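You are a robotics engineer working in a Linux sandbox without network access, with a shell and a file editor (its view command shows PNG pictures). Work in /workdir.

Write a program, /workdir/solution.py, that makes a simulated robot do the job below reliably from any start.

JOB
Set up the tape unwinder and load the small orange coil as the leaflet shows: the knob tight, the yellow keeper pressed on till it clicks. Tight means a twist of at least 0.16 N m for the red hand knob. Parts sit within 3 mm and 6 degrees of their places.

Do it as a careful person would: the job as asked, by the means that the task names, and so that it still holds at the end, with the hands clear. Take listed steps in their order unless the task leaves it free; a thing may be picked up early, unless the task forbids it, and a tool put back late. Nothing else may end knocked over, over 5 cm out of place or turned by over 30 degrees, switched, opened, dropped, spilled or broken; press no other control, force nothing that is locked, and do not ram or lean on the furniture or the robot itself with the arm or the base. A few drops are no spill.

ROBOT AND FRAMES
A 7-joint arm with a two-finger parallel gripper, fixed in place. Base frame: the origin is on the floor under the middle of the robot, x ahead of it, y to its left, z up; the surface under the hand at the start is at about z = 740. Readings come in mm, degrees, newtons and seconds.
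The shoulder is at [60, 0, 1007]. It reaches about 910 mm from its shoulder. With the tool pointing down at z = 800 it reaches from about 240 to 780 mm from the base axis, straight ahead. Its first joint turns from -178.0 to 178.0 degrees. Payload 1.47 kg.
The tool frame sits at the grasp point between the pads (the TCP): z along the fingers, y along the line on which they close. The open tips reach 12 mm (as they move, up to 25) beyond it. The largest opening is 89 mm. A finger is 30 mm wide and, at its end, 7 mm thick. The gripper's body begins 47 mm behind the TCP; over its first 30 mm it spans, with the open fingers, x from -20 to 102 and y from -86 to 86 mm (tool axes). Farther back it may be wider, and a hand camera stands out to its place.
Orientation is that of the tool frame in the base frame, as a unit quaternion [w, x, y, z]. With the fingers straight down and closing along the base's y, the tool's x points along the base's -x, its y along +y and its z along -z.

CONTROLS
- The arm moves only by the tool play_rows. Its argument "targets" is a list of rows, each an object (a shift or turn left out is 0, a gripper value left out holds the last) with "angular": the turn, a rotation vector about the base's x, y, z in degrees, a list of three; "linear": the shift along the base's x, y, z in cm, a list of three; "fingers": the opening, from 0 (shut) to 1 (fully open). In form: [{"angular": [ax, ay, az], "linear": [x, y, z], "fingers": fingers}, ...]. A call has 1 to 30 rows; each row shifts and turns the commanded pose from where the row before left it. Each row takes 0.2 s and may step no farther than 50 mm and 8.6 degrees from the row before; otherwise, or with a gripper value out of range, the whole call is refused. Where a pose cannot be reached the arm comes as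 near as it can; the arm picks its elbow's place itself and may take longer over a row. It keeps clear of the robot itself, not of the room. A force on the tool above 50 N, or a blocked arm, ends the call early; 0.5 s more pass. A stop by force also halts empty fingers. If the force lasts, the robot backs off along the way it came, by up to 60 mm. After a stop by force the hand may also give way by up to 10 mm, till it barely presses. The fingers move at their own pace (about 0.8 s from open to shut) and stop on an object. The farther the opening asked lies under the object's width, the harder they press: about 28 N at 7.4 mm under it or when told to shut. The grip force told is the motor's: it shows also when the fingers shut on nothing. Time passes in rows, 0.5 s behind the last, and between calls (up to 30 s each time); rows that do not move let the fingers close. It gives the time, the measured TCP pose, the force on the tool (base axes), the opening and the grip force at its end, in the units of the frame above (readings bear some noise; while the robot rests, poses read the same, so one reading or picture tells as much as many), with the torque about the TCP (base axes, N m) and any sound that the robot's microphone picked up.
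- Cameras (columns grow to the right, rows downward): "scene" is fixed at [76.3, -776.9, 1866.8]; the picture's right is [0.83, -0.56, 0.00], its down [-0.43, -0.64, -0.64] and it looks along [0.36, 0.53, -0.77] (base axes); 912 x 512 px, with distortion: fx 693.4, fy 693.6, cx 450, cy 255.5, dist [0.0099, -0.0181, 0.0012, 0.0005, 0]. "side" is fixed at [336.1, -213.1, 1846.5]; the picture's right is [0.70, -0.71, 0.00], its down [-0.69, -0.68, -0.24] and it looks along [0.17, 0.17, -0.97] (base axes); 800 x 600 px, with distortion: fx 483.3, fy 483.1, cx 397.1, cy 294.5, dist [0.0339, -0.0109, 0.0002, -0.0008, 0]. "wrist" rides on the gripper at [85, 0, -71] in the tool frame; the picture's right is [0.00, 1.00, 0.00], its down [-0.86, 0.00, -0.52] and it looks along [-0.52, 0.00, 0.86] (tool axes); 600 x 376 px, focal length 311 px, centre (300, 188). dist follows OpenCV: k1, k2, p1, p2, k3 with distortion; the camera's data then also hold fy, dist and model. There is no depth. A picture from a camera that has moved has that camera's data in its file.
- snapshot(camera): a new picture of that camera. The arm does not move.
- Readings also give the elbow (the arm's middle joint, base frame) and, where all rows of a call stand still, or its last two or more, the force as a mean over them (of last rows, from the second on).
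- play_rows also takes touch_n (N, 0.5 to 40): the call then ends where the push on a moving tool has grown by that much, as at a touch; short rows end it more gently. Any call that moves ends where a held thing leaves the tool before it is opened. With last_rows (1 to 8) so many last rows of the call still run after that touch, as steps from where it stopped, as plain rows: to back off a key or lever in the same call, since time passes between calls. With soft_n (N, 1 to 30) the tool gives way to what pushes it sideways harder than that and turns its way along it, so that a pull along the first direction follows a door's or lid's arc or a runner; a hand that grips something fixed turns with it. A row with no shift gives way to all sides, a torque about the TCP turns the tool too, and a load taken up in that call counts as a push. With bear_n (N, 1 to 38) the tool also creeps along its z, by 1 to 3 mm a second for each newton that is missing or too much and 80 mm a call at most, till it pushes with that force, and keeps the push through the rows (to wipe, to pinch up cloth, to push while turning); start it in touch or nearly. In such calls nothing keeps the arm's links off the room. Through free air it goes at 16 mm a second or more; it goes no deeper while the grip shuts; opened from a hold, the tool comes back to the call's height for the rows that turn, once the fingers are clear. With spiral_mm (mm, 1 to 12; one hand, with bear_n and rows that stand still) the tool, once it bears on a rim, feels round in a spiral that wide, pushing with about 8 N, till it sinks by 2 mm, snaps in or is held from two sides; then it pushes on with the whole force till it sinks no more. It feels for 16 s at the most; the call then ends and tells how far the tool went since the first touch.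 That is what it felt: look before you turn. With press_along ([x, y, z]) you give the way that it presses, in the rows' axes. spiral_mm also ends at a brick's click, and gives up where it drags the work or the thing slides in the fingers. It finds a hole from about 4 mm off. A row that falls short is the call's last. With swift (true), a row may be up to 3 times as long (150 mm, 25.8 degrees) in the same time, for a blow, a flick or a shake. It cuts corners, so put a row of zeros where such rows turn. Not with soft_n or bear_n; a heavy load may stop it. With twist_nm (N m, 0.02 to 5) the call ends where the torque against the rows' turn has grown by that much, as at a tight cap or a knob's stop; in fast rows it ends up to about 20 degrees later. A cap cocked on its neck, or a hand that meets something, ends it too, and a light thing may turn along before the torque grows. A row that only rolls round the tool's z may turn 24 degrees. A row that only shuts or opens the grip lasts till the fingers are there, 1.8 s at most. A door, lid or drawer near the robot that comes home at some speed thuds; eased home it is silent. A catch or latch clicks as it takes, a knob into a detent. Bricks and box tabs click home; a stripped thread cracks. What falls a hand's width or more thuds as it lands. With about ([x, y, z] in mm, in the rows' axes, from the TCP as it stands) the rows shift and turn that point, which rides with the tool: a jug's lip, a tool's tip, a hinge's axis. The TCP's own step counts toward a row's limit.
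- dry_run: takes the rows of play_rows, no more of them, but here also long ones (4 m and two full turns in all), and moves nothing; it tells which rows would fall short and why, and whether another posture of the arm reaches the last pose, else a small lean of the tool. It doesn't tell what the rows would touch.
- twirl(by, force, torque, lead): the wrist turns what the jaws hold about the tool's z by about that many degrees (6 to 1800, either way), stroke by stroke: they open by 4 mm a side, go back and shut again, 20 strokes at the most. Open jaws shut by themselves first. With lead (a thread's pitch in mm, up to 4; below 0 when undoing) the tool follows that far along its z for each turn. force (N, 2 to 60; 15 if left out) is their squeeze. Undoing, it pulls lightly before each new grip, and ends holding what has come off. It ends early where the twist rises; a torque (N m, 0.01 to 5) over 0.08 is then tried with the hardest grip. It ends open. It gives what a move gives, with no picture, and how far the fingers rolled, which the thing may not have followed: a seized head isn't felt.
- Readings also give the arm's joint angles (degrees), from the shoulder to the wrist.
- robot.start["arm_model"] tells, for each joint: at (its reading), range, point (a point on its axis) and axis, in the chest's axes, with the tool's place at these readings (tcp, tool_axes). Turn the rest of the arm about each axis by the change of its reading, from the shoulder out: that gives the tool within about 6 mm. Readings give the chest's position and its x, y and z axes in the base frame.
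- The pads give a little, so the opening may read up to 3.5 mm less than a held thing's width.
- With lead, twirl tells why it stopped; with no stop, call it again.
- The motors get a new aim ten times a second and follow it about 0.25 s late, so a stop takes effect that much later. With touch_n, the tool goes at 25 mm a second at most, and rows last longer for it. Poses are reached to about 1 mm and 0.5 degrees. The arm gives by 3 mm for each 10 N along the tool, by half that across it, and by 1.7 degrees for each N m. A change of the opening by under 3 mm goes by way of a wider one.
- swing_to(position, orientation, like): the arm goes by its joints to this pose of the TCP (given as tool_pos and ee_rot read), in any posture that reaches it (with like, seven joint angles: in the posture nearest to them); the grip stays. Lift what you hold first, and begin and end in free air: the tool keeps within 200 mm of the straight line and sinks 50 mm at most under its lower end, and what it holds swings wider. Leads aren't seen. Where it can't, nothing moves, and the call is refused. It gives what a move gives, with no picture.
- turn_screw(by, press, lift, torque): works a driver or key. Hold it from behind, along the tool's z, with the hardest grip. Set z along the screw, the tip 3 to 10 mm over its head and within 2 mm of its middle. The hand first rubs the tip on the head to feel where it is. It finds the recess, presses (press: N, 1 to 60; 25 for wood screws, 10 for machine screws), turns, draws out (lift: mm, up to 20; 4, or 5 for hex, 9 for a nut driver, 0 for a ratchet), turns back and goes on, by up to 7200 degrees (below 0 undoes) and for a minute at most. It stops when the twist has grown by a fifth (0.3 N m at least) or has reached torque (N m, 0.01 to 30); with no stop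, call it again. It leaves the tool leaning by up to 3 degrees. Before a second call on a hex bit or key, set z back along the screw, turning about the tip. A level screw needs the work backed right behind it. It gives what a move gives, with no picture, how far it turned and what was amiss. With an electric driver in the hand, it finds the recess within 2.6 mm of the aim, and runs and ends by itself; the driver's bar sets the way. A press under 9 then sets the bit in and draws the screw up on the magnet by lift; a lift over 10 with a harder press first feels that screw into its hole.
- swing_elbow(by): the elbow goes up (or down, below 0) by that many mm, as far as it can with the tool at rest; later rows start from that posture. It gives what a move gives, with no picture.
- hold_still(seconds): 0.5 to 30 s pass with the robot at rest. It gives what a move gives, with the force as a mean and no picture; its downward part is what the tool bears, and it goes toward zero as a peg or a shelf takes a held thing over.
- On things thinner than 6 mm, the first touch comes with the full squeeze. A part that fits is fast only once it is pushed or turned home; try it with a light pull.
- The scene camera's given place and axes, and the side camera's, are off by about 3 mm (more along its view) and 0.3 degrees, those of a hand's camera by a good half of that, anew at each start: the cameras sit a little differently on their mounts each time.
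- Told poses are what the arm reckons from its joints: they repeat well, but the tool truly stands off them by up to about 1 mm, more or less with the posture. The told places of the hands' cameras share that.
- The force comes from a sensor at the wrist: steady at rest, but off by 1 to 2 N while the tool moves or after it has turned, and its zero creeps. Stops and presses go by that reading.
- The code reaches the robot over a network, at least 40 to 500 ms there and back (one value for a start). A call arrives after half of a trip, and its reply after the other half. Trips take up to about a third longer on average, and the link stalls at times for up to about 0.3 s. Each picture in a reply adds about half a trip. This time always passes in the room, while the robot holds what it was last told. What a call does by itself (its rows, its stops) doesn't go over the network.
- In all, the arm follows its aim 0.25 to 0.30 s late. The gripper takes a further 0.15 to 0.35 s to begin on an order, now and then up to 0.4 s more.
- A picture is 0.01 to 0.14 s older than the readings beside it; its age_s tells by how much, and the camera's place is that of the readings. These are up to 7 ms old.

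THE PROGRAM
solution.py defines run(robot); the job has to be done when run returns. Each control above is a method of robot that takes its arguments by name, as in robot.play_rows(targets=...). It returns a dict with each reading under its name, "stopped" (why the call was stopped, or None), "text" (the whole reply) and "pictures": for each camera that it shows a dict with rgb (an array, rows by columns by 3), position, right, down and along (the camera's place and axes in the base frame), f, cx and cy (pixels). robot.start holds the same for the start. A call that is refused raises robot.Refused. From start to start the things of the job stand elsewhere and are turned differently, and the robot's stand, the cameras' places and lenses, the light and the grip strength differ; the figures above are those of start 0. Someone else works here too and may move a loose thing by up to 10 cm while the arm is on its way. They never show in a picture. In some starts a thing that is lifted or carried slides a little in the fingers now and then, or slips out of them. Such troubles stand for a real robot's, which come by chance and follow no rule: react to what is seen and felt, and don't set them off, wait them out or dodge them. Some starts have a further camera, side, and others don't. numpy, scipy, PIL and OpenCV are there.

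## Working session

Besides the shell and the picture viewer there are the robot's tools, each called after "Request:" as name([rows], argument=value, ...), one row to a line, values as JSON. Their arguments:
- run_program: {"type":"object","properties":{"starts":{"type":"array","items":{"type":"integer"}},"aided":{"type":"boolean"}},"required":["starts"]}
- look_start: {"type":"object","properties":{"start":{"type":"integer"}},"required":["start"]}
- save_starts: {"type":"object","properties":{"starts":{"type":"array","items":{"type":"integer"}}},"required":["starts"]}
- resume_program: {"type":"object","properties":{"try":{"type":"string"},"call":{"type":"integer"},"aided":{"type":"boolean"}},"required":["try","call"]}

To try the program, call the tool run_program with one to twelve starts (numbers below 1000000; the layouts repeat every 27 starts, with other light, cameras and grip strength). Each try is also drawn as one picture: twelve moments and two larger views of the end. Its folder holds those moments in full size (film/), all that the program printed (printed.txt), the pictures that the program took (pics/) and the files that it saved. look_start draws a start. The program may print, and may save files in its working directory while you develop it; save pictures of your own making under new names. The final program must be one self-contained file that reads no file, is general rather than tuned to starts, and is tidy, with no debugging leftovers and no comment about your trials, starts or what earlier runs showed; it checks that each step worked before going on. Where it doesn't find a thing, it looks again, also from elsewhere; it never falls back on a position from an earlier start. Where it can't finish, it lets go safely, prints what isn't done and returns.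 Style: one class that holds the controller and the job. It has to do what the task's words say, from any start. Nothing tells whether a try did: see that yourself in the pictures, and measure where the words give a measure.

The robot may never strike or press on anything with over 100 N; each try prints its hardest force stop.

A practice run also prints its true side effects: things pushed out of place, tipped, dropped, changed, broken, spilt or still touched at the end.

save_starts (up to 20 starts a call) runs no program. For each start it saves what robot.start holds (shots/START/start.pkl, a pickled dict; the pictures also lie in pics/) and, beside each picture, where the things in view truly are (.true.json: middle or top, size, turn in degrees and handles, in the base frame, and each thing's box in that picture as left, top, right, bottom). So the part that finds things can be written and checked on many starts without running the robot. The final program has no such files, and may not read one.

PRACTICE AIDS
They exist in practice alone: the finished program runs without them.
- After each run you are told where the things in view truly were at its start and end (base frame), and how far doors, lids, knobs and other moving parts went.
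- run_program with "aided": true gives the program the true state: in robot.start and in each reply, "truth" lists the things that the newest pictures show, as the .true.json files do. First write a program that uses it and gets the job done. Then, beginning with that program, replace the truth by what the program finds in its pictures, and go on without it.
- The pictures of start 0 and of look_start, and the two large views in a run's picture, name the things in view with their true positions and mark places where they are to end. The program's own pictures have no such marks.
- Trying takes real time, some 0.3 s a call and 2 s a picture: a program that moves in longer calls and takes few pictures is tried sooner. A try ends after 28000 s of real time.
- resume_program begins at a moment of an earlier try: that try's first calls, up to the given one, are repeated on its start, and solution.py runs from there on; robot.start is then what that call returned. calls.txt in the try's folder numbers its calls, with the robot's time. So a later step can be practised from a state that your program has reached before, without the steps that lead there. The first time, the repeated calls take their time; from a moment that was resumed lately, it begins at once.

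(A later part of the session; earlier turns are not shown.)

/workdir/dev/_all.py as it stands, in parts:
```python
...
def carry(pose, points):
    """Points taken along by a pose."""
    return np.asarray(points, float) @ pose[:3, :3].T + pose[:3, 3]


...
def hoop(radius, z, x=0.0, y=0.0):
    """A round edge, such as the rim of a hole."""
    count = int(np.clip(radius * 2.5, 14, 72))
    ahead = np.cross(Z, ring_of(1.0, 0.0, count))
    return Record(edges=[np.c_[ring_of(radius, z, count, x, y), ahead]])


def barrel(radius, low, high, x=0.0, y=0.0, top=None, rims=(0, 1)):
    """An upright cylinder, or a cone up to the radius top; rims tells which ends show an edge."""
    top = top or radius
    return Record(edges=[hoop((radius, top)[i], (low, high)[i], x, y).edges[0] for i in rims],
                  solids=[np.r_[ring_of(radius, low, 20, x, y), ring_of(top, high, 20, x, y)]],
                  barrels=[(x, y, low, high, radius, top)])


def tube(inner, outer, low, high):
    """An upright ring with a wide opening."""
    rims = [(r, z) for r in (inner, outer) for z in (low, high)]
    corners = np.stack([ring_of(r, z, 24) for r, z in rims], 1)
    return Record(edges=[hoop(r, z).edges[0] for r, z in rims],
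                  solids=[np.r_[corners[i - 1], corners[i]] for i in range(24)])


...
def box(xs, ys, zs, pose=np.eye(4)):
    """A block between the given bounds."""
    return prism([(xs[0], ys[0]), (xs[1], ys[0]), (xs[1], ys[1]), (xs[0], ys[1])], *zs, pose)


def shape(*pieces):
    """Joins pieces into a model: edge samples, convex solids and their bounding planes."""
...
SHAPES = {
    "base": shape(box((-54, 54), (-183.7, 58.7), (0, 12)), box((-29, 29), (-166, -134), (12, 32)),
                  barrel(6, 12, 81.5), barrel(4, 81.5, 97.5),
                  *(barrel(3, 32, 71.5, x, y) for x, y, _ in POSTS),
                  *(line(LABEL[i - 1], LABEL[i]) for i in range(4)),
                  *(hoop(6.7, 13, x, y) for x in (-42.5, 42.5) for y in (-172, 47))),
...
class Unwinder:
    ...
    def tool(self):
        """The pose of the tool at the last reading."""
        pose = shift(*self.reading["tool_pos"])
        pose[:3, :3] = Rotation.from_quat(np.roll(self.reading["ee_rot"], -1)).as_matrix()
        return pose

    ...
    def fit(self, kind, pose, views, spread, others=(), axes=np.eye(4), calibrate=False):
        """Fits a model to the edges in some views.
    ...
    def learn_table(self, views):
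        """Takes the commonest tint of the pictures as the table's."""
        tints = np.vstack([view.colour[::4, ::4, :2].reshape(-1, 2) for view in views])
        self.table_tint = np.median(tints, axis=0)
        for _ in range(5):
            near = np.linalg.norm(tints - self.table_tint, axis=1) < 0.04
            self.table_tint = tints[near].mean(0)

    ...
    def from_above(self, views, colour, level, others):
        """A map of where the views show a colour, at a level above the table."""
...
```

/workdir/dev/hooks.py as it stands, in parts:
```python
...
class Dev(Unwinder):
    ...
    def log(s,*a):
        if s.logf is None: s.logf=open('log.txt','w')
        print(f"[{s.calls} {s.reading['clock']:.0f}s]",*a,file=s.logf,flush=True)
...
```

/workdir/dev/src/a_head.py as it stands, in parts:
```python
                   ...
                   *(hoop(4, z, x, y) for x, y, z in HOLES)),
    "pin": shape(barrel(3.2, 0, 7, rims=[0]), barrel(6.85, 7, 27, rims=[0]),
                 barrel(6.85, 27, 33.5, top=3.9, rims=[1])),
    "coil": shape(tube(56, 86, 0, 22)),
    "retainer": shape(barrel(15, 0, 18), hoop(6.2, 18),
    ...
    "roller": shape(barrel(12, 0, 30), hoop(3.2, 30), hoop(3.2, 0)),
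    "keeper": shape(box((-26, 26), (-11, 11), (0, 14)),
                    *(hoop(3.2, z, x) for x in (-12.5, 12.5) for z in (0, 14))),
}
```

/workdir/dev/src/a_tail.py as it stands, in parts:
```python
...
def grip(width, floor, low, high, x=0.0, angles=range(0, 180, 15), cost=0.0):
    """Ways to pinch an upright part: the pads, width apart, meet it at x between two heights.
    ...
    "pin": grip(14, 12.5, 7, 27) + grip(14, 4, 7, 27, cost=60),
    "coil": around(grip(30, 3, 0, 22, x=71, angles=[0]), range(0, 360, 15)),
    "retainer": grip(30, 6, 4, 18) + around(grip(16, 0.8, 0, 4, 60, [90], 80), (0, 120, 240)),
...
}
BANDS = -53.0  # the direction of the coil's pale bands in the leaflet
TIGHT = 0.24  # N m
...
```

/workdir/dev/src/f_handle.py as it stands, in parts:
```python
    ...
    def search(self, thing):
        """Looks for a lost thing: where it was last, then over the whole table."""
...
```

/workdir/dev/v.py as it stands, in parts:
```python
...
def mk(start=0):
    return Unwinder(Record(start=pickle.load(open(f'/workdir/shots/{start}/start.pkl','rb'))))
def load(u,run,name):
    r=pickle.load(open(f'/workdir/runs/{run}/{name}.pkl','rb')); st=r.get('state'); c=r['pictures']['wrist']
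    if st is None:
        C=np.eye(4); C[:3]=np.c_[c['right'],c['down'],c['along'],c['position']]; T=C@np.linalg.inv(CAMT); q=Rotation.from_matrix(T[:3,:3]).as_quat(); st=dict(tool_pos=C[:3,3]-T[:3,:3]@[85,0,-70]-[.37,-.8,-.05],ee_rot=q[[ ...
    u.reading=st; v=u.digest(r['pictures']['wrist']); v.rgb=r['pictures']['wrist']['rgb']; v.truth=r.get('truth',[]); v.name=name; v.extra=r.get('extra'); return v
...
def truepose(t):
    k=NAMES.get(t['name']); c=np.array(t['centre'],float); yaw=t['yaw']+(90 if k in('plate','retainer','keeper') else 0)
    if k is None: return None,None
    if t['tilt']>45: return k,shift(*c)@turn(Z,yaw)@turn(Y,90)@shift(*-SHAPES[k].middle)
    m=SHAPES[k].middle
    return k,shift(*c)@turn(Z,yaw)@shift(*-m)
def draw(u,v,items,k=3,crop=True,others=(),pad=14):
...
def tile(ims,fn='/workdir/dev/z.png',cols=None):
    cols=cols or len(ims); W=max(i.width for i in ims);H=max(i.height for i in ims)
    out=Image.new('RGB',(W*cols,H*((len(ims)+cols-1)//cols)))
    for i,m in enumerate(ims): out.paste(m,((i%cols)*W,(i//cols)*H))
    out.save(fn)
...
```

```bash
cd /workdir; L=runs/014_start16/log.txt; awk '/^\[57 /{f=1} /^\[200 /{f=0} f' $L | sed 's/ J \[[^]]*\]//; s/stopped in row [0-9]: the force on the tool changed.*/TOUCH/; s/; the commanded pose.*//; s/np.float64([0-9.]*)/s/' | cut -c1-200 | grep -v "touch_n': 5\| look \|\]     [0-9]*  ("
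```

```text
[57 108s]   fit plate (1, 1, 5, 0, 0, 8) (560.0,-158.6,767.6) y0 t0.0 d [-0.1  0.3 -0.4] score 0.68 shown 0.78 est-true [ 0.   0.4 -0.4] tilt 0 
[57 108s] TAKE pin (627.3,-295.5,746.8) y-177 t90.0 seat
[57 108s] took False
[57 108s] TAKE pin (627.3,-295.5,746.8) y-177 t90.0 aside
[57 108s] took False
[57 108s] TAKE pin (627.3,-295.5,746.8) y-177 t90.0 aside
[59 115s]   fit pin (8, 8, 0, 0, 0, 20) (628.6,-295.2,746.8) y-1 t90.0 d [ 1.3  0.3 -0. ] score 0.60 shown 1.00 est-true [ 0.3  1.3 -0.2] tilt 90 
[59 115s]   fit pin (8, 8, 0, 0, 0, 20) (662.3,-294.2,746.8) y1 t90.0 d [ 1.6 -0.4 -0. ] score 0.43 shown 1.00 est-true [ 0.5  1.4 -0.2] tilt 90 
[64 122s] took True
[64 122s] PUT pin
[66 126s]   fit pin (0.1, 0.1, 0.1, 0, 0, 0) (349.7,-437.4,761.5) y149 t89.6 d [0. 0. 0.] score 0.49 shown 0.63 est-true [ 1.1 -0.4  0.4] tilt 90 
[66 126s]   fit pin (8, 0.5, 8, 1, 12, 1) (349.3,-436.7,760.5) y-91 t89.8 d [-0.4  0.7 -1. ] score 0.62 shown 0.63 est-true [ 0.8  0.3 -0.4] tilt 90 
[69 129s]     1 {'touch_n': 3} (362.1,-453.7,766.2) y-51 t0.3 w 13.4 F [0.  0.1 0.4] TOUCH
[72 132s] put at (349.5,-436.9,746.8) y-51 t90.0 17
[73 132s]   fit pin (8, 8, 0, 0, 0, 20) (349.7,-437.5,746.8) y-52 t90.0 d [ 0.5 -0.3 -0. ] score 0.57 shown 1.00 est-true [ 1.1  0.4 -0.2] tilt 90 
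[73 132s]   fit pin (8, 8, 0, 0, 0, 20) (370.6,-463.7,746.8) y-52 t90.0 d [ 0.4 -0.4 -0. ] score 0.45 shown 1.00 est-true [ 1.2  0.4 -0.2] tilt 90 
[73 132s] TAKE pin (349.7,-437.5,746.8) y-52 t90.0 seat
[73 132s] took False
[73 132s] TAKE pin (349.7,-437.5,746.8) y-52 t90.0 aside
[75 137s]   fit pin (8, 8, 0, 0, 0, 20) (349.6,-437.4,746.8) y-51 t90.0 d [-0.   0.1 -0. ] score 0.64 shown 1.00 est-true [ 1.1  0.5 -0.2] tilt 90 
[75 137s]   fit pin (8, 8, 0, 0, 0, 20) (371.0,-464.0,746.8) y-50 t90.0 d [ 0.4 -0.3 -0. ] score 0.46 shown 1.00 est-true [ 1.5  0.  -0.2] tilt 90 
[80 143s] took True
[80 143s] PUT pin
[82 151s]     swing_elbow {'by': 150} (278.2,-548.1,778.5) y19 t70.0 w 13.4 F [ 0.2 -0.7 -1.2] out of reach, approached as far as the arm can: row 1
[83 151s]   fit pin (0.1, 0.1, 0.1, 0, 0, 0) (299.6,-540.5,753.8) y19 t0.0 d [0. 0. 0.] score 0.73 shown 0.57 est-true [0.7 0.6 0.5] tilt 1 
[83 151s]   fit pin (8, 0.5, 8, 1, 12, 1) (299.8,-540.3,754.9) y19 t1.1 d [0.3 0.1 1.1] score 0.84 shown 0.57 est-true [0.4 0.6 1.6] tilt 1 
[86 154s]     1 {'touch_n': 3} (278.5,-547.5,765.2) y19 t70.4 w 13.4 F [-0.1  0.1  0.2] TOUCH
[89 158s] put at (300.0,-540.0,740.0) y19 t0.0 21
[90 158s]   fit pin (8, 8, 0, 0, 0, 0) (300.1,-539.8,740.0) y19 t0.0 d [ 0.1  0.  -0. ] score 0.79 shown 1.00 est-true [ 1.1  1.2 -0.3] tilt 0 
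[90 158s] TAKE pin (599.3,-357.1,746.8) y89 t90.0 seat
[90 158s] took False
[90 158s] TAKE pin (599.3,-357.1,746.8) y89 t90.0 aside
[94 171s]   fit pin (8, 8, 0, 0, 0, 20) (600.3,-357.4,746.8) y88 t90.0 d [ 1.  -0.3 -0. ] score 0.63 shown 1.00 est-true [ 0.1  0.8 -0.2] tilt 90 
[94 171s]   fit pin (8, 8, 0, 0, 0, 20) (599.9,-391.2,746.8) y-90 t90.0 d [ 0.9 -0.5 -0. ] score 0.48 shown 1.00 est-true [-0.   0.6 -0.2] tilt 90 
[99 177s] took True
[99 177s] PUT pin
[99 177s] TROUBLE there is no clear way for the hand
[100 180s] PUT pin
[100 180s] TAKE pin (600.3,-357.4,746.8) y88 t90.0 seat
[100 180s] took False
[100 180s] TAKE pin (600.3,-357.4,746.8) y88 t90.0 aside
[102 186s]   fit pin (8, 8, 0, 0, 0, 20) (601.1,-357.9,746.8) y92 t90.0 d [ 0.8 -0.5  0. ] score 0.34 shown 1.00 est-true [  1.2  -1.6 -10.2] tilt 180 
[102 186s]   fit pin (8, 8, 0, 0, 0, 20) (604.0,-391.0,746.8) y-82 t90.0 d [ 4.1 -0.1 -0. ] score 0.30 shown 1.00 est-true [  1.2  -1.4 -10.2] tilt 180 
[102 186s] TROUBLE the pin is not where it was
[103 187s] PUT pin
[105 195s]     swing_elbow {'by': 150} (632.5,82.8,778.3) y-95 t70.5 w 27.5 F [ 0.5 -0.5 -0.2] out of reach, approached as far as the arm can: row 1
[106 195s]   fit pin (0.1, 0.1, 0.1, 0, 0, 0) (630.6,59.6,753.9) y-94 t0.0 d [ 0. -0.  0.] score 0.07 shown 1.00 est-true [ 29.6 432.6  13.6] tilt 180 
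[106 195s]   fit pin (8, 0.5, 8, 1, 12, 1) (630.4,56.0,754.0) y-94 t10.3 d [-0.1 -3.5  0.2] score 0.10 shown 1.00 est-true [ 29.7 432.   13.5] tilt 180 
[109 198s]     1 {'touch_n': 3} (632.1,82.8,763.2) y-96 t69.9 w 27.5 F [-0.2  0.   0.3] TOUCH
[112 202s] put at (630.0,60.0,740.0) y-95 t0.0 41
[113 202s]   fit pin (8, 8, 0, 0, 0, 0) (634.0,56.3,740.0) y-95 t0.0 d [ 3.8 -3.5  0. ] score 0.16 shown 1.00 est-true [ 33.  429.3  -0.2] tilt 180 
[113 202s] TAKE pin (355.4,-291.0,740.0) y-0 t0.0 seat
[116 212s]     swing_elbow {'by': 150} (355.3,-290.3,853.3) y-45 t0.3 w 27.5 F [-0.5  0.1  0.3] out of reach, approached as far as the arm can: row 1
[117 212s]   fit pin (8, 8, 0, 0, 0, 0) (356.4,-291.5,740.0) y-0 t0.0 d [ 1.  -0.5 -0. ] score 0.75 shown 1.00 est-true [ 0.4  0.5 -0.3] tilt 0 
[122 219s] took True
[122 219s] PUT pin
[124 222s]   fit pin (0.1, 0.1, 0.1, 0, 0, 0) (536.4,-118.0,790.1) y30 t0.0 d [ 0. -0. -0.] score 0.54 shown 0.63 est-true [ 0.3  1.  -0.2] tilt 1 
[124 222s]   fit pin (8, 0.5, 8, 1, 12, 1) (536.4,-117.9,790.4) y30 t1.1 d [0.  0.  0.3] score 0.67 shown 0.63 est-true [0.8 1.  0.1] tilt 1 
[127 226s]     1 {'touch_n': 3} (535.1,-118.6,805.8) y-14 t0.9 w 13.4 F [0.3 0.5 2.4] 
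[130 229s] put at (536.3,-118.4,768.5) y30 t0.0 15
[131 229s]   fit pin (1, 1, 5, 0, 0, 0) (536.1,-118.4,767.8) y30 t0.0 d [-0.2 -0.  -0.7] score 0.80 shown 0.79 est-true [ 0.1  0.6 -0.4] tilt 0 
[131 229s]   fit plate (1, 1, 5, 0, 0, 8) (560.5,-158.8,767.7) y1 t0.0 d [ 0.3  0.1 -0.3] score 0.70 shown 0.73 est-true [ 0.5  1.2 -0.3] tilt 0 
[131 229s] TAKE pin (300.1,-539.8,740.0) y19 t0.0 seat
[134 237s]     swing_elbow {'by': 150} (300.2,-538.9,852.3) y-71 t0.2 w 27.5 F [0.  0.1 0.2] out of reach, approached as far as the arm can: row 1
[135 237s]   fit pin (8, 8, 0, 0, 0, 0) (300.3,-540.3,740.0) y19 t0.0 d [ 0.2 -0.5 -0. ] score 0.80 shown 1.00 est-true [ 1.3  0.7 -0.3] tilt 0 
[140 244s] took True
[140 244s] PUT pin
[142 249s]   fit pin (0.1, 0.1, 0.1, 0, 0, 0) (607.9,-158.8,792.8) y76 t0.0 d [ 0. -0. -0.] score 0.58 shown 0.63 est-true [1.9 0.1 1.5] tilt 1 
[142 249s]   fit pin (8, 0.5, 8, 1, 12, 1) (608.6,-158.8,794.0) y76 t2.0 d [ 0.7 -0.   1.2] score 0.70 shown 0.61 est-true [ 3.1 -0.1  2.7] tilt 1 
[145 252s]     1 {'touch_n': 3} (606.2,-157.1,806.6) y-15 t2.4 w 13.4 F [-0.2  0.1  1.3] TOUCH
[146 262s]     3 {'bear_n': 5, 'spiral_mm': 3} (607.5,-155.1,806.3) y-15 t1.4 w 13.4 F [-0.9  0.   1.7] the tool went since the first touch: [1.2, 2.6, -0.1] stopped in row 3: it sank and bears again,
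[149 265s] put at (607.2,-158.4,768.5) y76 t0.0 15
[150 265s]   fit pin (1, 1, 5, 0, 0, 0) (606.8,-159.3,771.9) y76 t0.0 d [-0.3 -0.9  3.4] score 0.11 shown 1.00 est-true [-0.2 -3.3  3.7] tilt 0 
[150 265s] TROUBLE the pin is not seen in its place
[153 271s] detect pin (600.6,-370.9,740.0) y-0 t0.0 0.58/0.81
[153 271s] TAKE pin (600.6,-370.9,740.0) y-0 t0.0 seat
[155 277s]   fit pin (8, 8, 0, 0, 0, 0) (602.3,-371.9,740.0) y-0 t0.0 d [ 1.6 -1.1 -0. ] score 0.53 shown 1.00 est-true [ 1.3  1.1 -0.3] tilt 180 
[160 283s] took True
[160 283s] PUT pin
[163 288s]   fit pin (0.1, 0.1, 0.1, 0, 0, 0) (609.3,-158.7,795.8) y-15 t0.0 d [ 0.  0. -0.] score 0.15 shown 0.64 est-true [ 2.2  0.3 -5.5] tilt 176 
[163 288s]   fit pin (8, 0.5, 8, 1, 12, 1) (606.2,-157.6,799.2) y-15 t3.5 d [-3.1  1.1  3.4] score 0.42 shown 0.62 est-true [ 0.2  1.1 -2.1] tilt 176 
[166 291s]     1 {'touch_n': 3} (611.5,-158.1,820.7) y-14 t4.5 w 13.4 F [-0.5  0.8  2. ] TOUCH
[167 308s]     3 {'bear_n': 5, 'spiral_mm': 3} (612.9,-158.9,820.2) y-14 t4.3 w 13.4 F [-0.9  1.   4.2] the tool went since the first touch: [1.3, -0.5, -0.2]
[169 310s]     1 {'touch_n': 6} (607.7,-158.7,821.0) y-14 t4.2 w 13.4 F [0.1 0.5 2.4] TOUCH
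[170 327s]     3 {'bear_n': 5, 'spiral_mm': 4} (610.4,-161.1,820.5) y-13 t4.0 w 13.4 F [-0.6  1.5  5.5] the tool went since the first touch: [2.6, -2.3, -0.3]
[172 329s]     1 {'touch_n': 6} (608.1,-159.4,820.9) y-14 t3.8 w 13.4 F [-0.4 -0.7  1.9] TOUCH
[173 347s]     3 {'bear_n': 5, 'spiral_mm': 5} (612.4,-157.4,820.8) y-14 t3.9 w 13.4 F [-0.9  0.1  2.9] the tool went since the first touch: [4.6, 2.1, 0.2]
[175 349s]     1 {'touch_n': 8} (608.9,-158.9,820.9) y-14 t4.2 w 13.4 F [-0.2  0.7  2. ] TOUCH
[176 366s]     3 {'bear_n': 5, 'spiral_mm': 5} (614.0,-158.4,821.5) y-14 t3.8 w 13.4 F [-0.4  0.8  3.8] the tool went since the first touch: [5.4, 0.3, 0.5]
[178 368s]     1 {'touch_n': 8} (608.1,-158.8,821.0) y-14 t4.0 w 13.4 F [-0.1  0.6  1.9] TOUCH
[178 368s] TROUBLE the pin does not go into its place
[179 370s] PUT pin
[181 374s]   fit pin (0.1, 0.1, 0.1, 0, 0, 0) (360.5,-480.1,753.7) y-53 t0.0 d [ 0. -0. -0.] score 0.08 shown 0.60 est-true [  1.5  -0.2 -15.6] tilt 175 
[181 374s]   fit pin (8, 0.5, 8, 1, 12, 1) (362.2,-482.8,752.0) y-53 t6.0 d [ 1.8 -2.7 -1.6] score 0.22 shown 0.63 est-true [  4.2  -4.3 -17.3] tilt 175 
[184 377s]     1 {'touch_n': 3} (356.0,-475.3,770.5) y-53 t9.9 w 13.4 F [-0.1 -0.5 -0.2] 
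[187 381s] put at (360.0,-480.0,740.0) y-53 t0.0 14
[188 381s]   fit pin (8, 8, 0, 0, 0, 0) (357.1,-478.2,740.0) y-53 t0.0 d [-2.3  2.2  0. ] score 0.32 shown 1.00 est-true [ 2.1 -3.2 -0.2] tilt 180 
[190 384s] detect pin (354.4,-473.2,740.0) y0 t0.0 0.54/0.74
[190 384s] TAKE pin (354.4,-473.2,740.0) y0 t0.0 seat
[192 389s]   fit pin (8, 8, 0, 0, 0, 0) (353.5,-471.8,740.0) y-0 t0.0 d [-1.   1.3 -0. ] score 0.32 shown 1.00 est-true [-1.5  3.2 -0.2] tilt 180 
[192 389s] TROUBLE the pin is not where it was
[195 395s] detect pin (356.1,-461.5,746.8) y-92 t90.0 0.36/0.55
[195 395s] TAKE pin (356.1,-461.5,746.8) y-92 t90.0 seat
[195 395s] took False
[195 395s] TAKE pin (356.1,-461.5,746.8) y-92 t90.0 aside
[197 401s]   fit pin (8, 8, 0, 0, 0, 20) (356.1,-462.8,746.8) y87 t90.0 d [ 0.  -1.3 -0. ] score 0.33 shown 1.00 est-true [  0.1  -4.5 -10.2] tilt 180 
[197 401s]   fit pin (8, 8, 0, 0, 0, 20) (354.5,-496.4,746.8) y-92 t90.0 d [ 0.5 -1.5 -0. ] score 0.29 shown 1.00 est-true [  0.1  -4.7 -10.2] tilt 180 
[197 401s] TROUBLE the pin is not where it was
```

```bash
cd /workdir; grep -h "detect" runs/014_start0/log.txt | cut -c1-200; cat > dev/t_hand.py <<'E'
import re,sys,glob
for d in sorted(glob.glob('/workdir/runs/'+sys.argv[1]+'*')):
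    L=[l for l in open(d+'/log.txt') if '  fit' in l]
    for a,b in zip(L,L[1:]):
        if '(0.1, 0.1, 0.1' in a and '(8, 0.5, 8' in b or '(0.1, 0.1, 0.1' in a and 'fit' in b:
            f=lambda l:re.search(r'score ([\d.]+)',l).group(1)+' e'+(re.search(r'est-true (.*?\]) tilt (\d+)',l).expand(r'\1 t\2') if 'est-true' in l else '')
            print(d[-7:],a.split()[3].ljust(8),f(a),'| d',re.search(r' d (\[.*?\])',b).group(1),re.search(r' t([\d.]+) d',b).group(1),f(b))
E
python3 dev/t_hand.py 014 | grep -v "t17[0-9]\|t180" | sort -k2,2 -s | sed 's/  */ /g'
```

```text
[16 32s] detect base (560.3,41.3,740.0) y0 t0.0 0.52/0.80
[25 54s] detect plate (459.6,256.7,740.0) y13 t0.0 0.80/1.09
[25 54s] detect coil (684.0,-241.3,740.0) y0 t0.0 0.72/0.91
[25 54s] detect retainer (693.5,368.5,740.0) y31 t0.0 0.75/0.96
[25 54s] detect strip (479.5,-299.8,740.0) y90 t0.0 0.83/1.10
[25 54s] detect keeper (411.5,-65.5,740.0) y118 t0.0 0.71/0.99
[25 54s] detect knob (664.5,142.1,740.0) y-15 t0.0 0.73/0.98
[25 54s] detect bearing (710.9,21.0,740.0) y-0 t0.0 0.73/1.02
[25 54s] detect roller (532.4,-427.6,740.0) y0 t0.0 0.78/1.04; (426.5,-246.5,740.0) y0 t0.0 0.73/0.97; (810.0,-223.1,752.0) y-134 t90.0 0.53/0.73
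[25 54s] detect pin (425.3,-165.7,740.0) y0 t0.0 0.78/1.03; (633.7,-393.3,740.0) y-0 t0.0 0.76/0.99; (562.1,-176.0,740.0) y-0 t0.0 0.71/0.96
_start0 bearing 0.82 e[0.7 0.1 0.2] t0 | d [-0.1 0.1 -0.4] 0.0 0.85 e[ 0.6 0.2 -0.1] t0
start16 bearing 0.72 e[ 0.4 0.8 -0.4] t0 | d [-0.3 0.3 -0.7] 0.0 0.75 e[ 0.1 1. -1. ] t0
_start2 bearing 0.90 e[ 0.1 -1.1 0.4] t0 | d [-0.6 0.5 0.5] 3.1 0.90 e[-0.2 -0.9 0.9] t0
_start2 bearing 0.83 e[0.8 0. 0.3] t0 | d [-0.6 0. -0.4] 0.3 0.85 e[ 0.3 0.1 -0.2] t0
_start6 bearing 0.80 e[-0.1 -0.3 0.1] t0 | d [-0.5 -0.1 -0.6] 0.0 0.81 e[-0.6 -0.4 -0.5] t0
_start0 coil 0.45 e[ 2.4 -1.8 0.3] t1 | d [-0.4 0.4 0.1] 0.5 0.62 e[ 1.9 -1.4 0.4] t1
_start2 coil 0.34 e[ 3.1 -1. 0.6] t0 | d [-0.8 0.9 -2.2] 0.8 0.77 e[ 2.3 -0.3 -1.6] t0
_start2 coil 0.26 e[ 0.3 -1.2 0.6] t0 | d [-1.9 2.5 -2.4] 0.0 0.76 e[-1.6 1. -1.7] t0
_start6 coil 0.27 e[-1.4 -1. 0.5] t0 | d [-0.4 2. -2. ] 0.0 0.66 e[-1.8 0.9 -1.5] t0
_start0 keeper 0.61 e[ 0.2 -1.2 -0.3] t0 | d [ 0. 0.1 -0.7] 0.0 0.73 e[ 0.2 -1.1 -0.9] t0
_start2 keeper 0.70 e[ 1. 0.6 -0.5] t0 | d [-1.4 -0.5 -1.2] 1.1 0.77 e[-0.3 0.1 -1.7] t0
_start2 keeper 0.21 e[ 0.4 -0.5 2.5] t1 | d [-0.5 -0. -3.3] 1.1 0.75 e[ 0. -0.5 -0.8] t1
_start6 keeper 0.65 e[-0.3 -0.1 0.2] t0 | d [ 0.6 -0.2 -0.7] 0.0 0.76 e[ 0. -0.2 -0.5] t0
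_start6 keeper 0.71 e[0.4 0.5 0.1] t0 | d [-0.8 0. -1. ] 0.0 0.76 e[-0.4 0.5 -0.9] t0
_start0 knob 0.68 e[ 1.3 -0. 0.1] t1 | d [0.4 0.3 0.1] 0.2 0.71 e[1.6 0.2 0.3] t1
_start2 knob 0.68 e[ 0.3 -1.1 0.1] t0 | d [-0.3 0.2 0. ] 0.0 0.72 e[ 0. -1. 0.] t0
_start2 knob 0.60 e[0.4 0.4 0.1] t0 | d [ 0.4 -0.1 0.6] 1.0 0.64 e[0.8 0.2 0.6] t0
_start6 knob 0.67 e[ 0.6 -0.7 -0.2] t1 | d [-0.1 -0.1 -0.1] 0.3 0.69 e[ 0.5 -0.7 -0.3] t1
_start0 pin 0.62 e[ 1.2 -0.7 0.2] t0 | d [0.9 0.1 1. ] 1.6 0.78 e[ 2.5 -0.6 1.2] t0
_start0 pin 0.70 e[ 0.9 -0.9 0.1] t0 | d [-0.4 -0.1 0.1] 0.9 0.76 e[ 0.8 -0.9 0.2] t0
_start0 pin 0.60 e[ 0.5 -0. 0.1] t0 | d [ 0.3 -0.1 0.2] 0.3 0.78 e[ 1.1 -0.2 0.3] t0
start16 pin 0.49 e[ 1.1 -0.4 0.4] t90 | d [-0.4 0.7 -1. ] 89.8 0.62 e[ 0.8 0.3 -0.4] t90
start16 pin 0.73 e[0.7 0.6 0.5] t1 | d [0.3 0.1 1.1] 1.1 0.84 e[0.4 0.6 1.6] t1
start16 pin 0.54 e[ 0.3 1. -0.2] t1 | d [0. 0. 0.3] 1.1 0.67 e[0.8 1. 0.1] t1
start16 pin 0.58 e[1.9 0.1 1.5] t1 | d [ 0.7 -0. 1.2] 2.0 0.70 e[ 3.1 -0.1 2.7] t1
_start2 pin 0.22 e[ 0.3 -0.3 4.6] t1 | d [ 0.1 0.1 -3.5] 1.4 0.77 e[ 0.5 -0.7 1.1] t1
_start2 pin 0.72 e[ 1. -0.1 -0.4] t90 | d [ 0.1 -0.1 0.2] 89.6 0.79 e[ 1.1 -0.2 -0.1] t90
_start2 pin 0.84 e[-0.3 0.9 0.5] t0 | d [-0. 0. 1.] 1.2 0.88 e[-0.3 1.2 1.5] t0
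_start2 pin 0.70 e[ 0.7 -0.1 -0.3] t0 | d [ 0.1 -0. 0.7] 0.8 0.76 e[ 1. -0.2 0.4] t0
_start2 pin 0.70 e[ 0.1 -0.1 -0.3] t0 | d [ 0.9 -0.3 1. ] 0.7 0.79 e[ 1.2 -0.4 0.7] t0
_start2 pin 0.68 e[ 0.7 -0.2 0.5] t1 | d [0.7 0.3 0.9] 0.7 0.76 e[1.7 0.2 1.4] t1
_start6 pin 0.73 e[ 0.2 -0.5 -0.3] t0 | d [ 0.3 -0. 0.8] 1.0 0.76 e[ 0.9 -0.5 0.4] t0
_start6 pin 0.66 e[-0.6 -0.1 0.3] t0 | d [ 0.3 -0.1 0.5] 0.9 0.71 e[ 0.1 -0.3 0.9] t0
_start6 pin 0.66 e[-0.5 -0.1 -0.2] t0 | d [ 0.5 -0. 0.8] 1.4 0.69 e[0.4 0. 0.7] t0
_start0 plate 0.79 e[ 1.3 -0.4 -0.1] t0 | d [-0.3 0. -0.2] 0.0 0.84 e[ 1.2 -0.3 -0.2] t0
start16 plate 0.74 e[-0.1 1. -0.5] t0 | d [-0. 0.1 -0.2] 0.0 0.77 e[-0.1 1.1 -0.6] t0
_start2 plate 0.68 e[ 0.1 -0.3 -0.1] t0 | d [ 0.1 -0.2 -0.2] 0.5 0.83 e[ 0. -0.5 -0.2] t0
_start6 plate 0.77 e[-0.2 -0.6 0.1] t0 | d [ 0. -0. -0.4] 0.0 0.85 e[-0.2 -0.6 -0.1] t0
_start0 retainer 0.57 e[ 1.4 -0.1 0.2] t0 | d [-0.1 0.1 -0.8] 0.8 0.71 e[ 1.2 -0.1 -0.3] t0
_start2 retainer 0.61 e[25.3 14.2 -0.6] t0 | d [ 0.3 0.2 -0.1] 0.7 0.69 e[25.4 14.2 -0.7] t0
_start6 retainer 0.15 e[22.3 15.1 -0.6] t1 | d [4.7 2. 0.3] 13.1 0.40 e[25.2 16.1 2.4] t1
_start6 retainer 0.57 e[ 24.9 -15.1 -0.2] t0 | d [ 0.1 -0.1 -0.6] 0.6 0.73 e[ 25. -15.2 -0.7] t0
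_start0 roller 0.68 e[ 1.1 -0.3 0.5] t0 | d [-0.3 0.2 -0.7] 0.0 0.79 e[ 0.8 -0.1 -0.1] t0
_start0 roller 0.73 e[ 1. 0.2 -0.1] t0 | d [ 0. -0. -0.2] 0.3 0.73 e[ 1. 0.2 -0.3] t0
_start2 roller 0.72 e[ 0.6 -0.3 0.7] t0 | d [-0.3 -0.1 -0. ] 0.3 0.82 e[ 0.3 -0.3 0.6] t0
_start2 roller 0.82 e[ 0.1 -0.7 -0.4] t0 | d [ 0. 0. -0.2] 0.0 0.83 e[ 0.1 -0.7 -0.6] t0
_start6 roller 0.55 e[ 0.2 -0.4 0.7] t0 | d [ 0.2 0.1 -0.6] 0.0 0.77 e[ 0.2 -0.4 0.2] t0
_start6 roller 0.75 e[-0.2 -0.3 -0.1] t0 | d [-0.1 0.1 -0.3] 0.3 0.76 e[-0.4 -0.3 -0.4] t0
_start6 roller 0.80 e[0.3 0.3 0.1] t0 | d [-0.7 -0.1 -0.7] 0.0 0.85 e[-0.5 0.2 -0.6] t0
```

```bash
cd /workdir/dev; cat > t_dims5.py <<'E'
from v import *
import re
def held_views(kind):
    out=[]
    for run in sorted(glob.glob('/workdir/runs/01[34]_*')):
        run=run.split('/')[-1]; start=int(run.split('start')[1]); u=None
        for l0,l in zip(*(lambda L:(L,L[1:]))(open(f'/workdir/runs/{run}/log.txt').read().split('\n'))):
            if f'fit {kind} (0.1' in l and 'tilt 17' not in l and 'tilt 18' not in l:
                n=int(l0.split('look ')[1].split()[0]); u=u or mk(start)
                e=pickle.load(open(f'/workdir/runs/{run}/v{n:02d}.pkl','rb'))['extra']; u.mount=e['mount']
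                v=load(u,run,f'v{n:02d}'); out.append((u,v,v.tool@e['held'][1],[Record(**t) for t in e['things'] if t['state'] not in('held','lost')]))
    return out
def test(kind,models):
    H=held_views(kind)
    for name,m in models.items():
        SHAPES[kind]=m; r=[]
        for u,v,pose,o in H:
            f=u.fit(kind,pose,[v],(8,.5,8,1,12,1),o,v.tool); d=(np.linalg.inv(v.tool)@f.pose-np.linalg.inv(v.tool)@pose)[:3,3]; r.append([*d,f.score])
        r=np.array(r); print(kind,name,'median d(tool)',np.median(r[:,:3],0),'score %.3f'%r[:,3].mean(),len(r))
if __name__=='__main__':
    test('coil',{(a,b,h):shape(tube(a,b,0,h)) for a,b,h in[(56,86,22),(55,85,22),(55,86,22),(55,84.5,22),(54.5,85,22),(55.5,85.5,22),(55,85,21.5)]})
    test('pin',{(r,t,h):shape(barrel(3.2,0,7,rims=[0]),barrel(r,7,27,rims=[0]),barrel(r,27,h,top=t,rims=[1])) for r,t,h in[(6.85,3.9,33.5),(7,3.9,33.5),(7,4,34),(7.1,4,34),(7,4.2,34)]})
    test('keeper',{(a,b,h):shape(box((-a,a),(-b,b),(0,h)),*(hoop(3.2,z,x) for x in(-12.5,12.5) for z in(0,h))) for a,b,h in[(26,11,14),(25.8,10.8,14),(25.8,10.8,13.7),(26,11,13.5),(25.6,10.7,14)]})
E
python3 t_dims5.py
```

```text
coil (56, 86, 22) median d(tool) [-1.88  0.1   0.99] score 0.681 5
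coil (55, 85, 22) median d(tool) [-1.13  0.03  0.98] score 0.616 5
coil (55, 86, 22) median d(tool) [-1.29 -0.1   0.92] score 0.640 5
coil (55, 84.5, 22) median d(tool) [-0.16 -0.31  1.01] score 0.605 5
coil (54.5, 85, 22) median d(tool) [-1.42 -0.1   1.36] score 0.577 5
coil (55.5, 85.5, 22) median d(tool) [-1.66  0.08  1.3 ] score 0.630 5
coil (55, 85, 21.5) median d(tool) [-1.2  -0.03  0.86] score 0.630 5
pin (6.85, 3.9, 33.5) median d(tool) [ 0.36  0.01 -0.4 ] score 0.755 19
pin (7, 3.9, 33.5) median d(tool) [ 0.16 -0.04 -0.06] score 0.748 19
pin (7, 4, 34) median d(tool) [-0.91 -0.03  1.15] score 0.747 19
pin (7.1, 4, 34) median d(tool) [-1.09 -0.04  1.36] score 0.745 19
pin (7, 4.2, 34) median d(tool) [-2.   -0.02  2.46] score 0.729 19
keeper (26, 11, 14) median d(tool) [-0.67 -0.05  0.93] score 0.758 6
keeper (25.8, 10.8, 14) median d(tool) [ 0.32 -0.05 -0.  ] score 0.756 6
keeper (25.8, 10.8, 13.7) median d(tool) [ 0.55 -0.05 -0.43] score 0.770 6
keeper (26, 11, 13.5) median d(tool) [-0.22 -0.05  0.21] score 0.771 6
keeper (25.6, 10.7, 14) median d(tool) [ 0.95 -0.05 -0.61] score 0.767 6
```

```bash
cd /workdir/dev; cat > t_x.py <<'E'
from t_dims5 import *
H=held_views('coil'); ims=[]
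for u,v,pose,o in H[1:4:2]:
    f=u.fit('coil',pose,[v],(8,.5,8,1,12,1),o,v.tool)
    ims.append(draw(u,v,[('coil',f.pose)],k=1.5,crop=False,others=o))
tile(ims,cols=1)
E
python3 t_x.py && echo ok
```

```text
ok
```

View /workdir/dev/z.png

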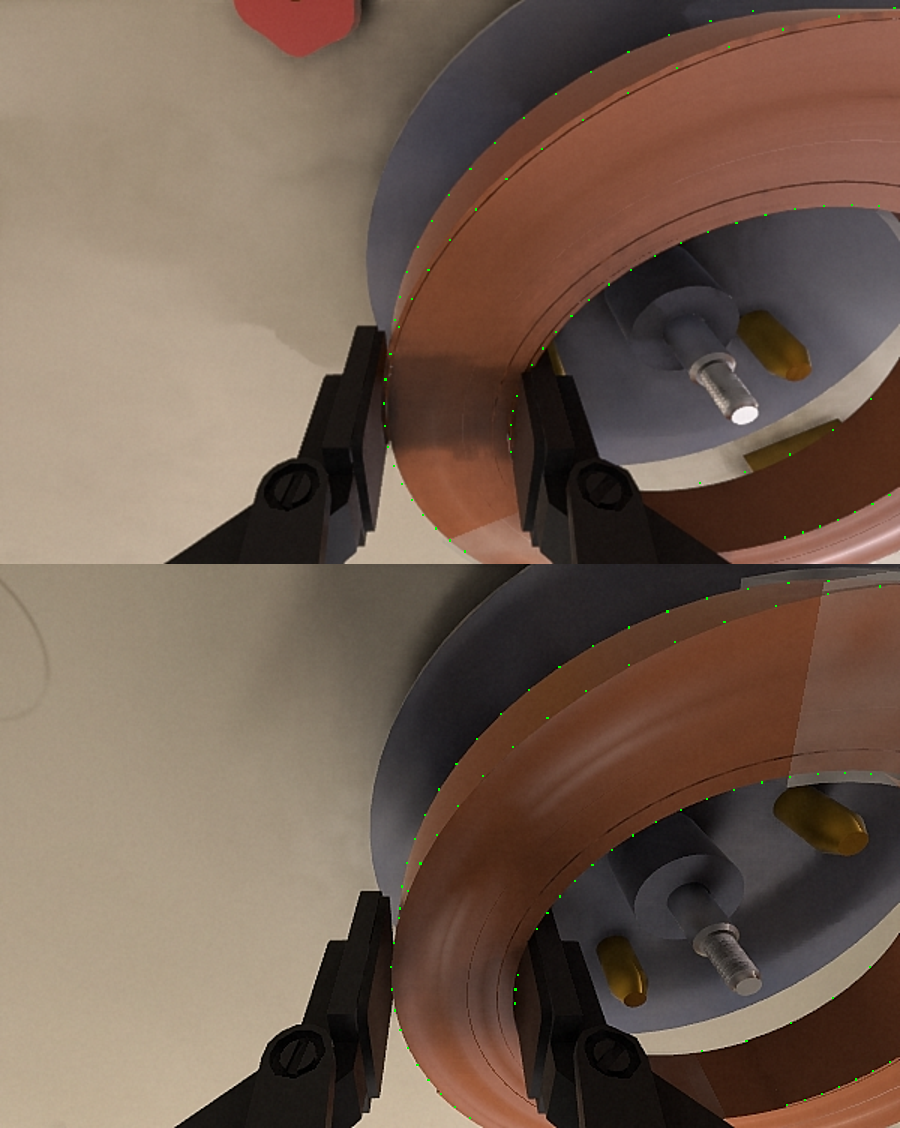

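```bash
cd /workdir/dev; cat > t_x.py <<'E'
from t_dims5 import *
H=held_views('coil')
R=[]
for run in sorted(glob.glob('/workdir/runs/01[34]_*')):
    run=run.split('/')[-1]; start=int(run.split('start')[1]); u=None
    L=open(f'/workdir/runs/{run}/log.txt').read().split('\n')
    for l0,l in zip(L,L[1:]):
        if ('fit coil (8, 8' in l or 'fit coil (1, 1' in l) and 'look' in l0:
            n=int(l0.split('look ')[1].split()[0]); u=u or mk(start)
            e=pickle.load(open(f'/workdir/runs/{run}/v{n:02d}.pkl','rb'))['extra']; u.mount=e['mount']
            v=load(u,run,f'v{n:02d}'); t=[t for t in v.truth if 'orange' in t['name']][0]
            R.append((u,v,truepose(t)[1],[Record(**t) for t in e['things'] if t['state'] not in('held','lost') and t['kind']!='coil']))
R=R[::2]
def model(p):
    m=shape(tube(56,86,0,22)); m.edges=np.vstack([hoop(r,z).edges[0] for r,z in((p[0],p[2]),(p[1],p[3]),(p[4],0),(p[5],0))])
    s=shape(tube(max(p[0],p[4])+.3,min(p[1],p[5])-.3,0,min(p[2],p[3])-.2)); m.planes=s.planes; return m
def ev(p,show=0):
    SHAPES['coil']=model(p); s=[]
    for u,v,pose,o in H:
        f=u.fit('coil',pose,[v],(4,3,0,0,2,0),o,v.tool if abs(v.tool[2,2])>.95 else np.eye(4)); s.append(f.score)
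        if show: print('hand',carry(f.pose,(0,0,11))-[t for t in v.truth if 'orange' in t['name']][0]['centre'],round(f.score,2))
    for u,v,pose,o in R:
        f=u.fit('coil',pose,[v],(2,2,0,0,0,0),o); s.append(f.score)
        if show: print('rest',(f.pose-pose)[:3,3],round(f.score,2))
    return np.mean(s)
p=np.array([56,86,22,22,56,86.]); best=ev(p); print(best,len(H),len(R))
for st in(1,.5,.3):
  for rep in range(2):
    for i in range(6):
        for sg in(1,-1):
            q=p.copy(); q[i]+=sg*st; e=ev(q)
            if e>best+.002: p,best=q,e; break
  print(p,best)
ev(p,1)
E
timeout 500 python3 t_x.py
```

```text
0.6431329095760807 5 7
[56. 85. 22. 22. 56. 85.] 0.6673749647170295
[56.  85.  22.  22.5 56.  85. ] 0.678408237326244
[56.  85.  22.  22.5 56.  85. ] 0.678408237326244
hand [ 0.59 -0.03 -0.52] 0.58
hand [ 2.46 -0.18  0.32] 0.57
hand [ 1.03 -0.09  0.63] 0.76
hand [-0.08  0.08  0.6 ] 0.69
hand [-0.4   0.13  0.5 ] 0.62
rest [0.46 0.14 0.  ] 0.69
rest [0.98 0.06 0.  ] 0.67
rest [ 1.64 -0.43  0.  ] 0.68
rest [ 1.5  -0.42 -0.  ] 0.67
rest [-0.15 -0.06  0.  ] 0.68
rest [ 0.4  -0.42 -0.  ] 0.8
rest [-1.07  0.74 -0.  ] 0.72
```

```bash
cd /workdir; grep "^\[\(7[3-9]\|8[0-9]\|9[0-9]\|100\) " runs/014_start16/log.txt | grep -v "fit\|look" | sed 's/ F \[[^]]*\]//' | cut -c1-150; grep -c swing_elbow runs/014*/log.txt; grep -B1 swing_elbow runs/014_start2/log.txt | sed 's/ F \[[^]]*\]//' | cut -c1-130
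```

```text
[73 132s] TAKE pin (349.7,-437.5,746.8) y-52 t90.0 seat
[73 132s] took False
[73 132s] TAKE pin (349.7,-437.5,746.8) y-52 t90.0 aside
[74 137s]     10  (365.0,-456.7,844.7) y-51 t20.2 w 27.5 J [-55  39  -1  80  -1  81  -4] 
[76 138s]     2  (364.1,-455.9,812.0) y-52 t20.1 w 27.5 J [-55  41  -1  82  -1  77  -4] 
[77 140s]     1 {'touch_n': 5} (364.7,-456.7,775.9) y-52 t20.1 w 27.5 J [-55  44  -1  83  -1  73  -4] 
[78 141s]     1 {'touch_n': 5} (365.4,-456.4,769.9) y-51 t20.2 w 27.5 J [-55  45  -1  83   0  72  -4] 
[79 142s]     1  (365.5,-456.2,769.7) y-51 t19.7 w 13.4 J [-55  45  -1  84   0  72  -4] 
[80 143s]     4  (365.1,-456.1,799.7) y-51 t19.7 w 13.4 J [-55  42  -1  83   0  75  -4] 
[80 143s] took True
[80 143s] PUT pin
[81 150s]     30  (279.0,-547.9,778.2) y19 t69.9 w 13.4 J [-107   63   27   79   42   76 -132] 
[82 151s]     swing_elbow {'by': 150} (278.2,-548.1,778.5) y19 t70.0 w 13.4 J [-104   62   22   78   46   78 -133] out of reach, approached as far as 
[84 152s]     1  (278.8,-547.8,776.1) y19 t70.4 w 13.4 J [-104   62   22   77   46   79 -133] 
[85 153s]     2  (278.2,-547.6,769.1) y19 t70.4 w 13.4 J [-104   63   22   77   46   78 -134] 
[86 154s]     1 {'touch_n': 3} (278.5,-547.5,765.2) y19 t70.4 w 13.4 J [-104   64   22   77   46   78 -134] stopped in row 1: the force on the tool ch
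[87 155s]     1  (278.5,-547.7,765.3) y19 t70.5 w 21.8 J [-104   64   22   77   46   78 -134] 
[88 157s]     4  (277.9,-547.7,794.7) y19 t70.5 w 21.8 J [-105   60   22   79   47   79 -133] 
[89 158s]     2  (278.3,-547.9,839.8) y19 t70.4 w 21.8 J [-106   54   23   82   48   81 -130] 
[89 158s] put at (300.0,-540.0,740.0) y19 t0.0 21
[90 158s] TAKE pin (599.3,-357.1,746.8) y89 t90.0 seat
[90 158s] took False
[90 158s] TAKE pin (599.3,-357.1,746.8) y89 t90.0 aside
[91 162s]     1  (278.6,-546.8,857.2) y19 t70.5 w 21.8 J [-106   52   23   82   48   81 -129] 
[92 169s]     30  (569.6,-408.5,856.1) y-78 t25.2 w 27.5 J [-45  64  -4  37  24  95  31] 
[93 171s]     8  (598.5,-381.0,846.5) y-90 t20.0 w 27.5 J [-38  64  -7  37  21  92  46] 
[95 172s]     2  (599.7,-382.0,810.6) y-91 t20.4 w 27.5 J [-38  67  -7  38  22  89  46] 
[96 174s]     1 {'touch_n': 5} (599.9,-381.7,775.6) y-91 t20.1 w 27.5 J [-38  68  -7  43  22  84  44] 
[97 175s]     1 {'touch_n': 5} (600.1,-381.8,770.0) y-91 t19.7 w 27.5 J [-38  68  -7  42  22  84  44] 
[98 176s]     1  (600.1,-381.9,770.1) y-91 t19.7 w 13.4 J [-38  68  -7  42  22  84  44] 
[99 177s]     4  (599.7,-381.5,799.7) y-91 t19.7 w 13.4 J [-38  66  -8  42  22  87  45] 
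[99 177s] took True
[99 177s] PUT pin
[99 177s] TROUBLE there is no clear way for the hand
[100 180s]     6  (599.4,-381.6,874.9) y-91 t19.7 w 13.4 J [-40  67  -6  28  20  99  49] 
[100 180s] PUT pin
[100 180s] TAKE pin (600.3,-357.4,746.8) y88 t90.0 seat
[100 180s] took False
[100 180s] TAKE pin (600.3,-357.4,746.8) y88 t90.0 aside
runs/014_start0/log.txt:2
runs/014_start16/log.txt:5
runs/014_start2/log.txt:7
runs/014_start6/log.txt:9
[6 12s]     15  (453.2,539.6,1085.2) y50 t31.4 w 88.8 J [ 32  16  26  92 -14  44  13] 
[7 13s]     swing_elbow {'by': 150} (453.1,539.5,1085.3) y50 t31.4 w 88.8 J [ 32  16  26  92 -14  43  13] out of reach, approached
--
[23 50s]     23  (573.3,-162.2,942.6) y78 t0.2 w 88.8 J [-48  17  34 103 -10  63 -88] 
[24 51s]     swing_elbow {'by': 150} (573.3,-162.3,942.6) y78 t0.2 w 88.8 J [-48  17  34 103 -10  63 -88] out of reach, approached
--
[33 75s]     20  (353.4,-472.5,787.1) y-48 t50.8 w 41.2 J [-101   44   42  140    5  -42  -37] 
[34 76s]     swing_elbow {'by': 150} (353.0,-472.1,786.8) y-48 t50.7 w 41.2 J [-91  39  30 140  -4 -42 -23] out of reach, approach
--
[51 101s]     18  (561.4,-160.5,883.0) y-15 t0.3 w 41.6 J [-42  18  27 111 -10  54   4] 
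[52 102s]     swing_elbow {'by': 150} (561.4,-160.9,883.2) y-15 t0.3 w 41.6 J [-42  18  27 111 -10  54   4] out of reach, approach
--
[69 133s]     18  (569.9,179.7,782.8) y17 t0.3 w 22.0 J [-10  32  32 111 -24  43  18] 
[70 134s]     swing_elbow {'by': 150} (569.5,179.6,782.8) y17 t0.3 w 22.0 J [ -3  30  24 111 -18  42  14] out of reach, approached
--
[219 359s]     25  (234.5,-361.3,786.6) y-58 t37.9 w 32.8 J [-110   18   44  168    7  -39  -21] 
[220 361s]     swing_elbow {'by': 150} (235.0,-360.5,785.9) y-58 t37.7 w 32.8 J [-80  14  10 167  -9 -38  -4] out of reach, approa
--
[288 618s]     22  (439.6,-320.7,849.5) y-45 t0.2 w 38.4 J [-15  15 -26 120   9  47  -2] 
[289 619s]     swing_elbow {'by': 150} (439.7,-320.7,849.5) y-45 t0.2 w 38.4 J [-15  15 -26 120   9  47  -2] out of reach, approac
```

```bash
cd /workdir/dev; python3 - <<'E'
import re
p='src/a_head.py'; s=open(p).read()
s=s.replace('barrel(6.85, 7, 27, rims=[0])','barrel(7, 7, 27, rims=[0])').replace('barrel(6.85, 27, 33.5','barrel(7, 27, 33.5')
s=s.replace('tube(56, 86, 0, 22)','tube(55.8, 85.2, 0, 22.2)')
s=s.replace('box((-26, 26), (-11, 11), (0, 14))','box((-25.9, 25.9), (-10.9, 10.9), (0, 13.7))').replace('for z in (0, 14))),','for z in (0, 13.7))),')
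open(p,'w').write(s)
p='src/a_tail.py'; s=open(p).read()
s=s.replace('grip(30, 3, 0, 22, x=71, angles=[0])','grip(32.5, 3, 0, 22, x=69, angles=[0])').replace('BANDS = -53.0','BANDS = -50.0')
open(p,'w').write(s)
E
cat > t_leaf.py <<'E'
from v import *
ims=[]
for run in ['013_start9','014_start0','014_start2','014_start16','014_start6']:
    u=mk(int(run.split('start')[1]))
    u.mount=pickle.load(open(f'/workdir/runs/{run}/v12.pkl','rb'))['extra']['mount']
    vs=[load(u,run,f'v{i:02d}') for i in range(7)]; u.learn_table(vs)
    tr=[t for v in vs for t in v.truth if 'leaf' in t['name']]; print(run,tr[:1] and (tr[0]['centre'],tr[0]['yaw']))
    a=u.from_above(vs,'table',0,[])
    u.likeness=lambda v,c: np.clip(cv2.blur((np.hypot(v.slopes[0][...,0],v.slopes[1][...,0])>0.04).astype(np.float32),(25,25))*3,0,1)
    b=u.from_above(vs,'x',0,[])
    ims.append(Image.fromarray((np.dstack([a,b,b*0])[::-1]*255).astype(np.uint8)).resize((275,450)))
tile(ims)
E
python3 t_leaf.py
```

```text
013_start9 ([905.0, 69.0, 873.0], -89.0)
014_start0 ([909.0, -18.0, 873.0], -94.0)
014_start2 ([929.0, -200.0, 873.0], -90.0)
014_start16 ([929.0, -200.0, 873.0], -90.0)
014_start6 ([924.0, -191.0, 873.0], -90.0)
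```

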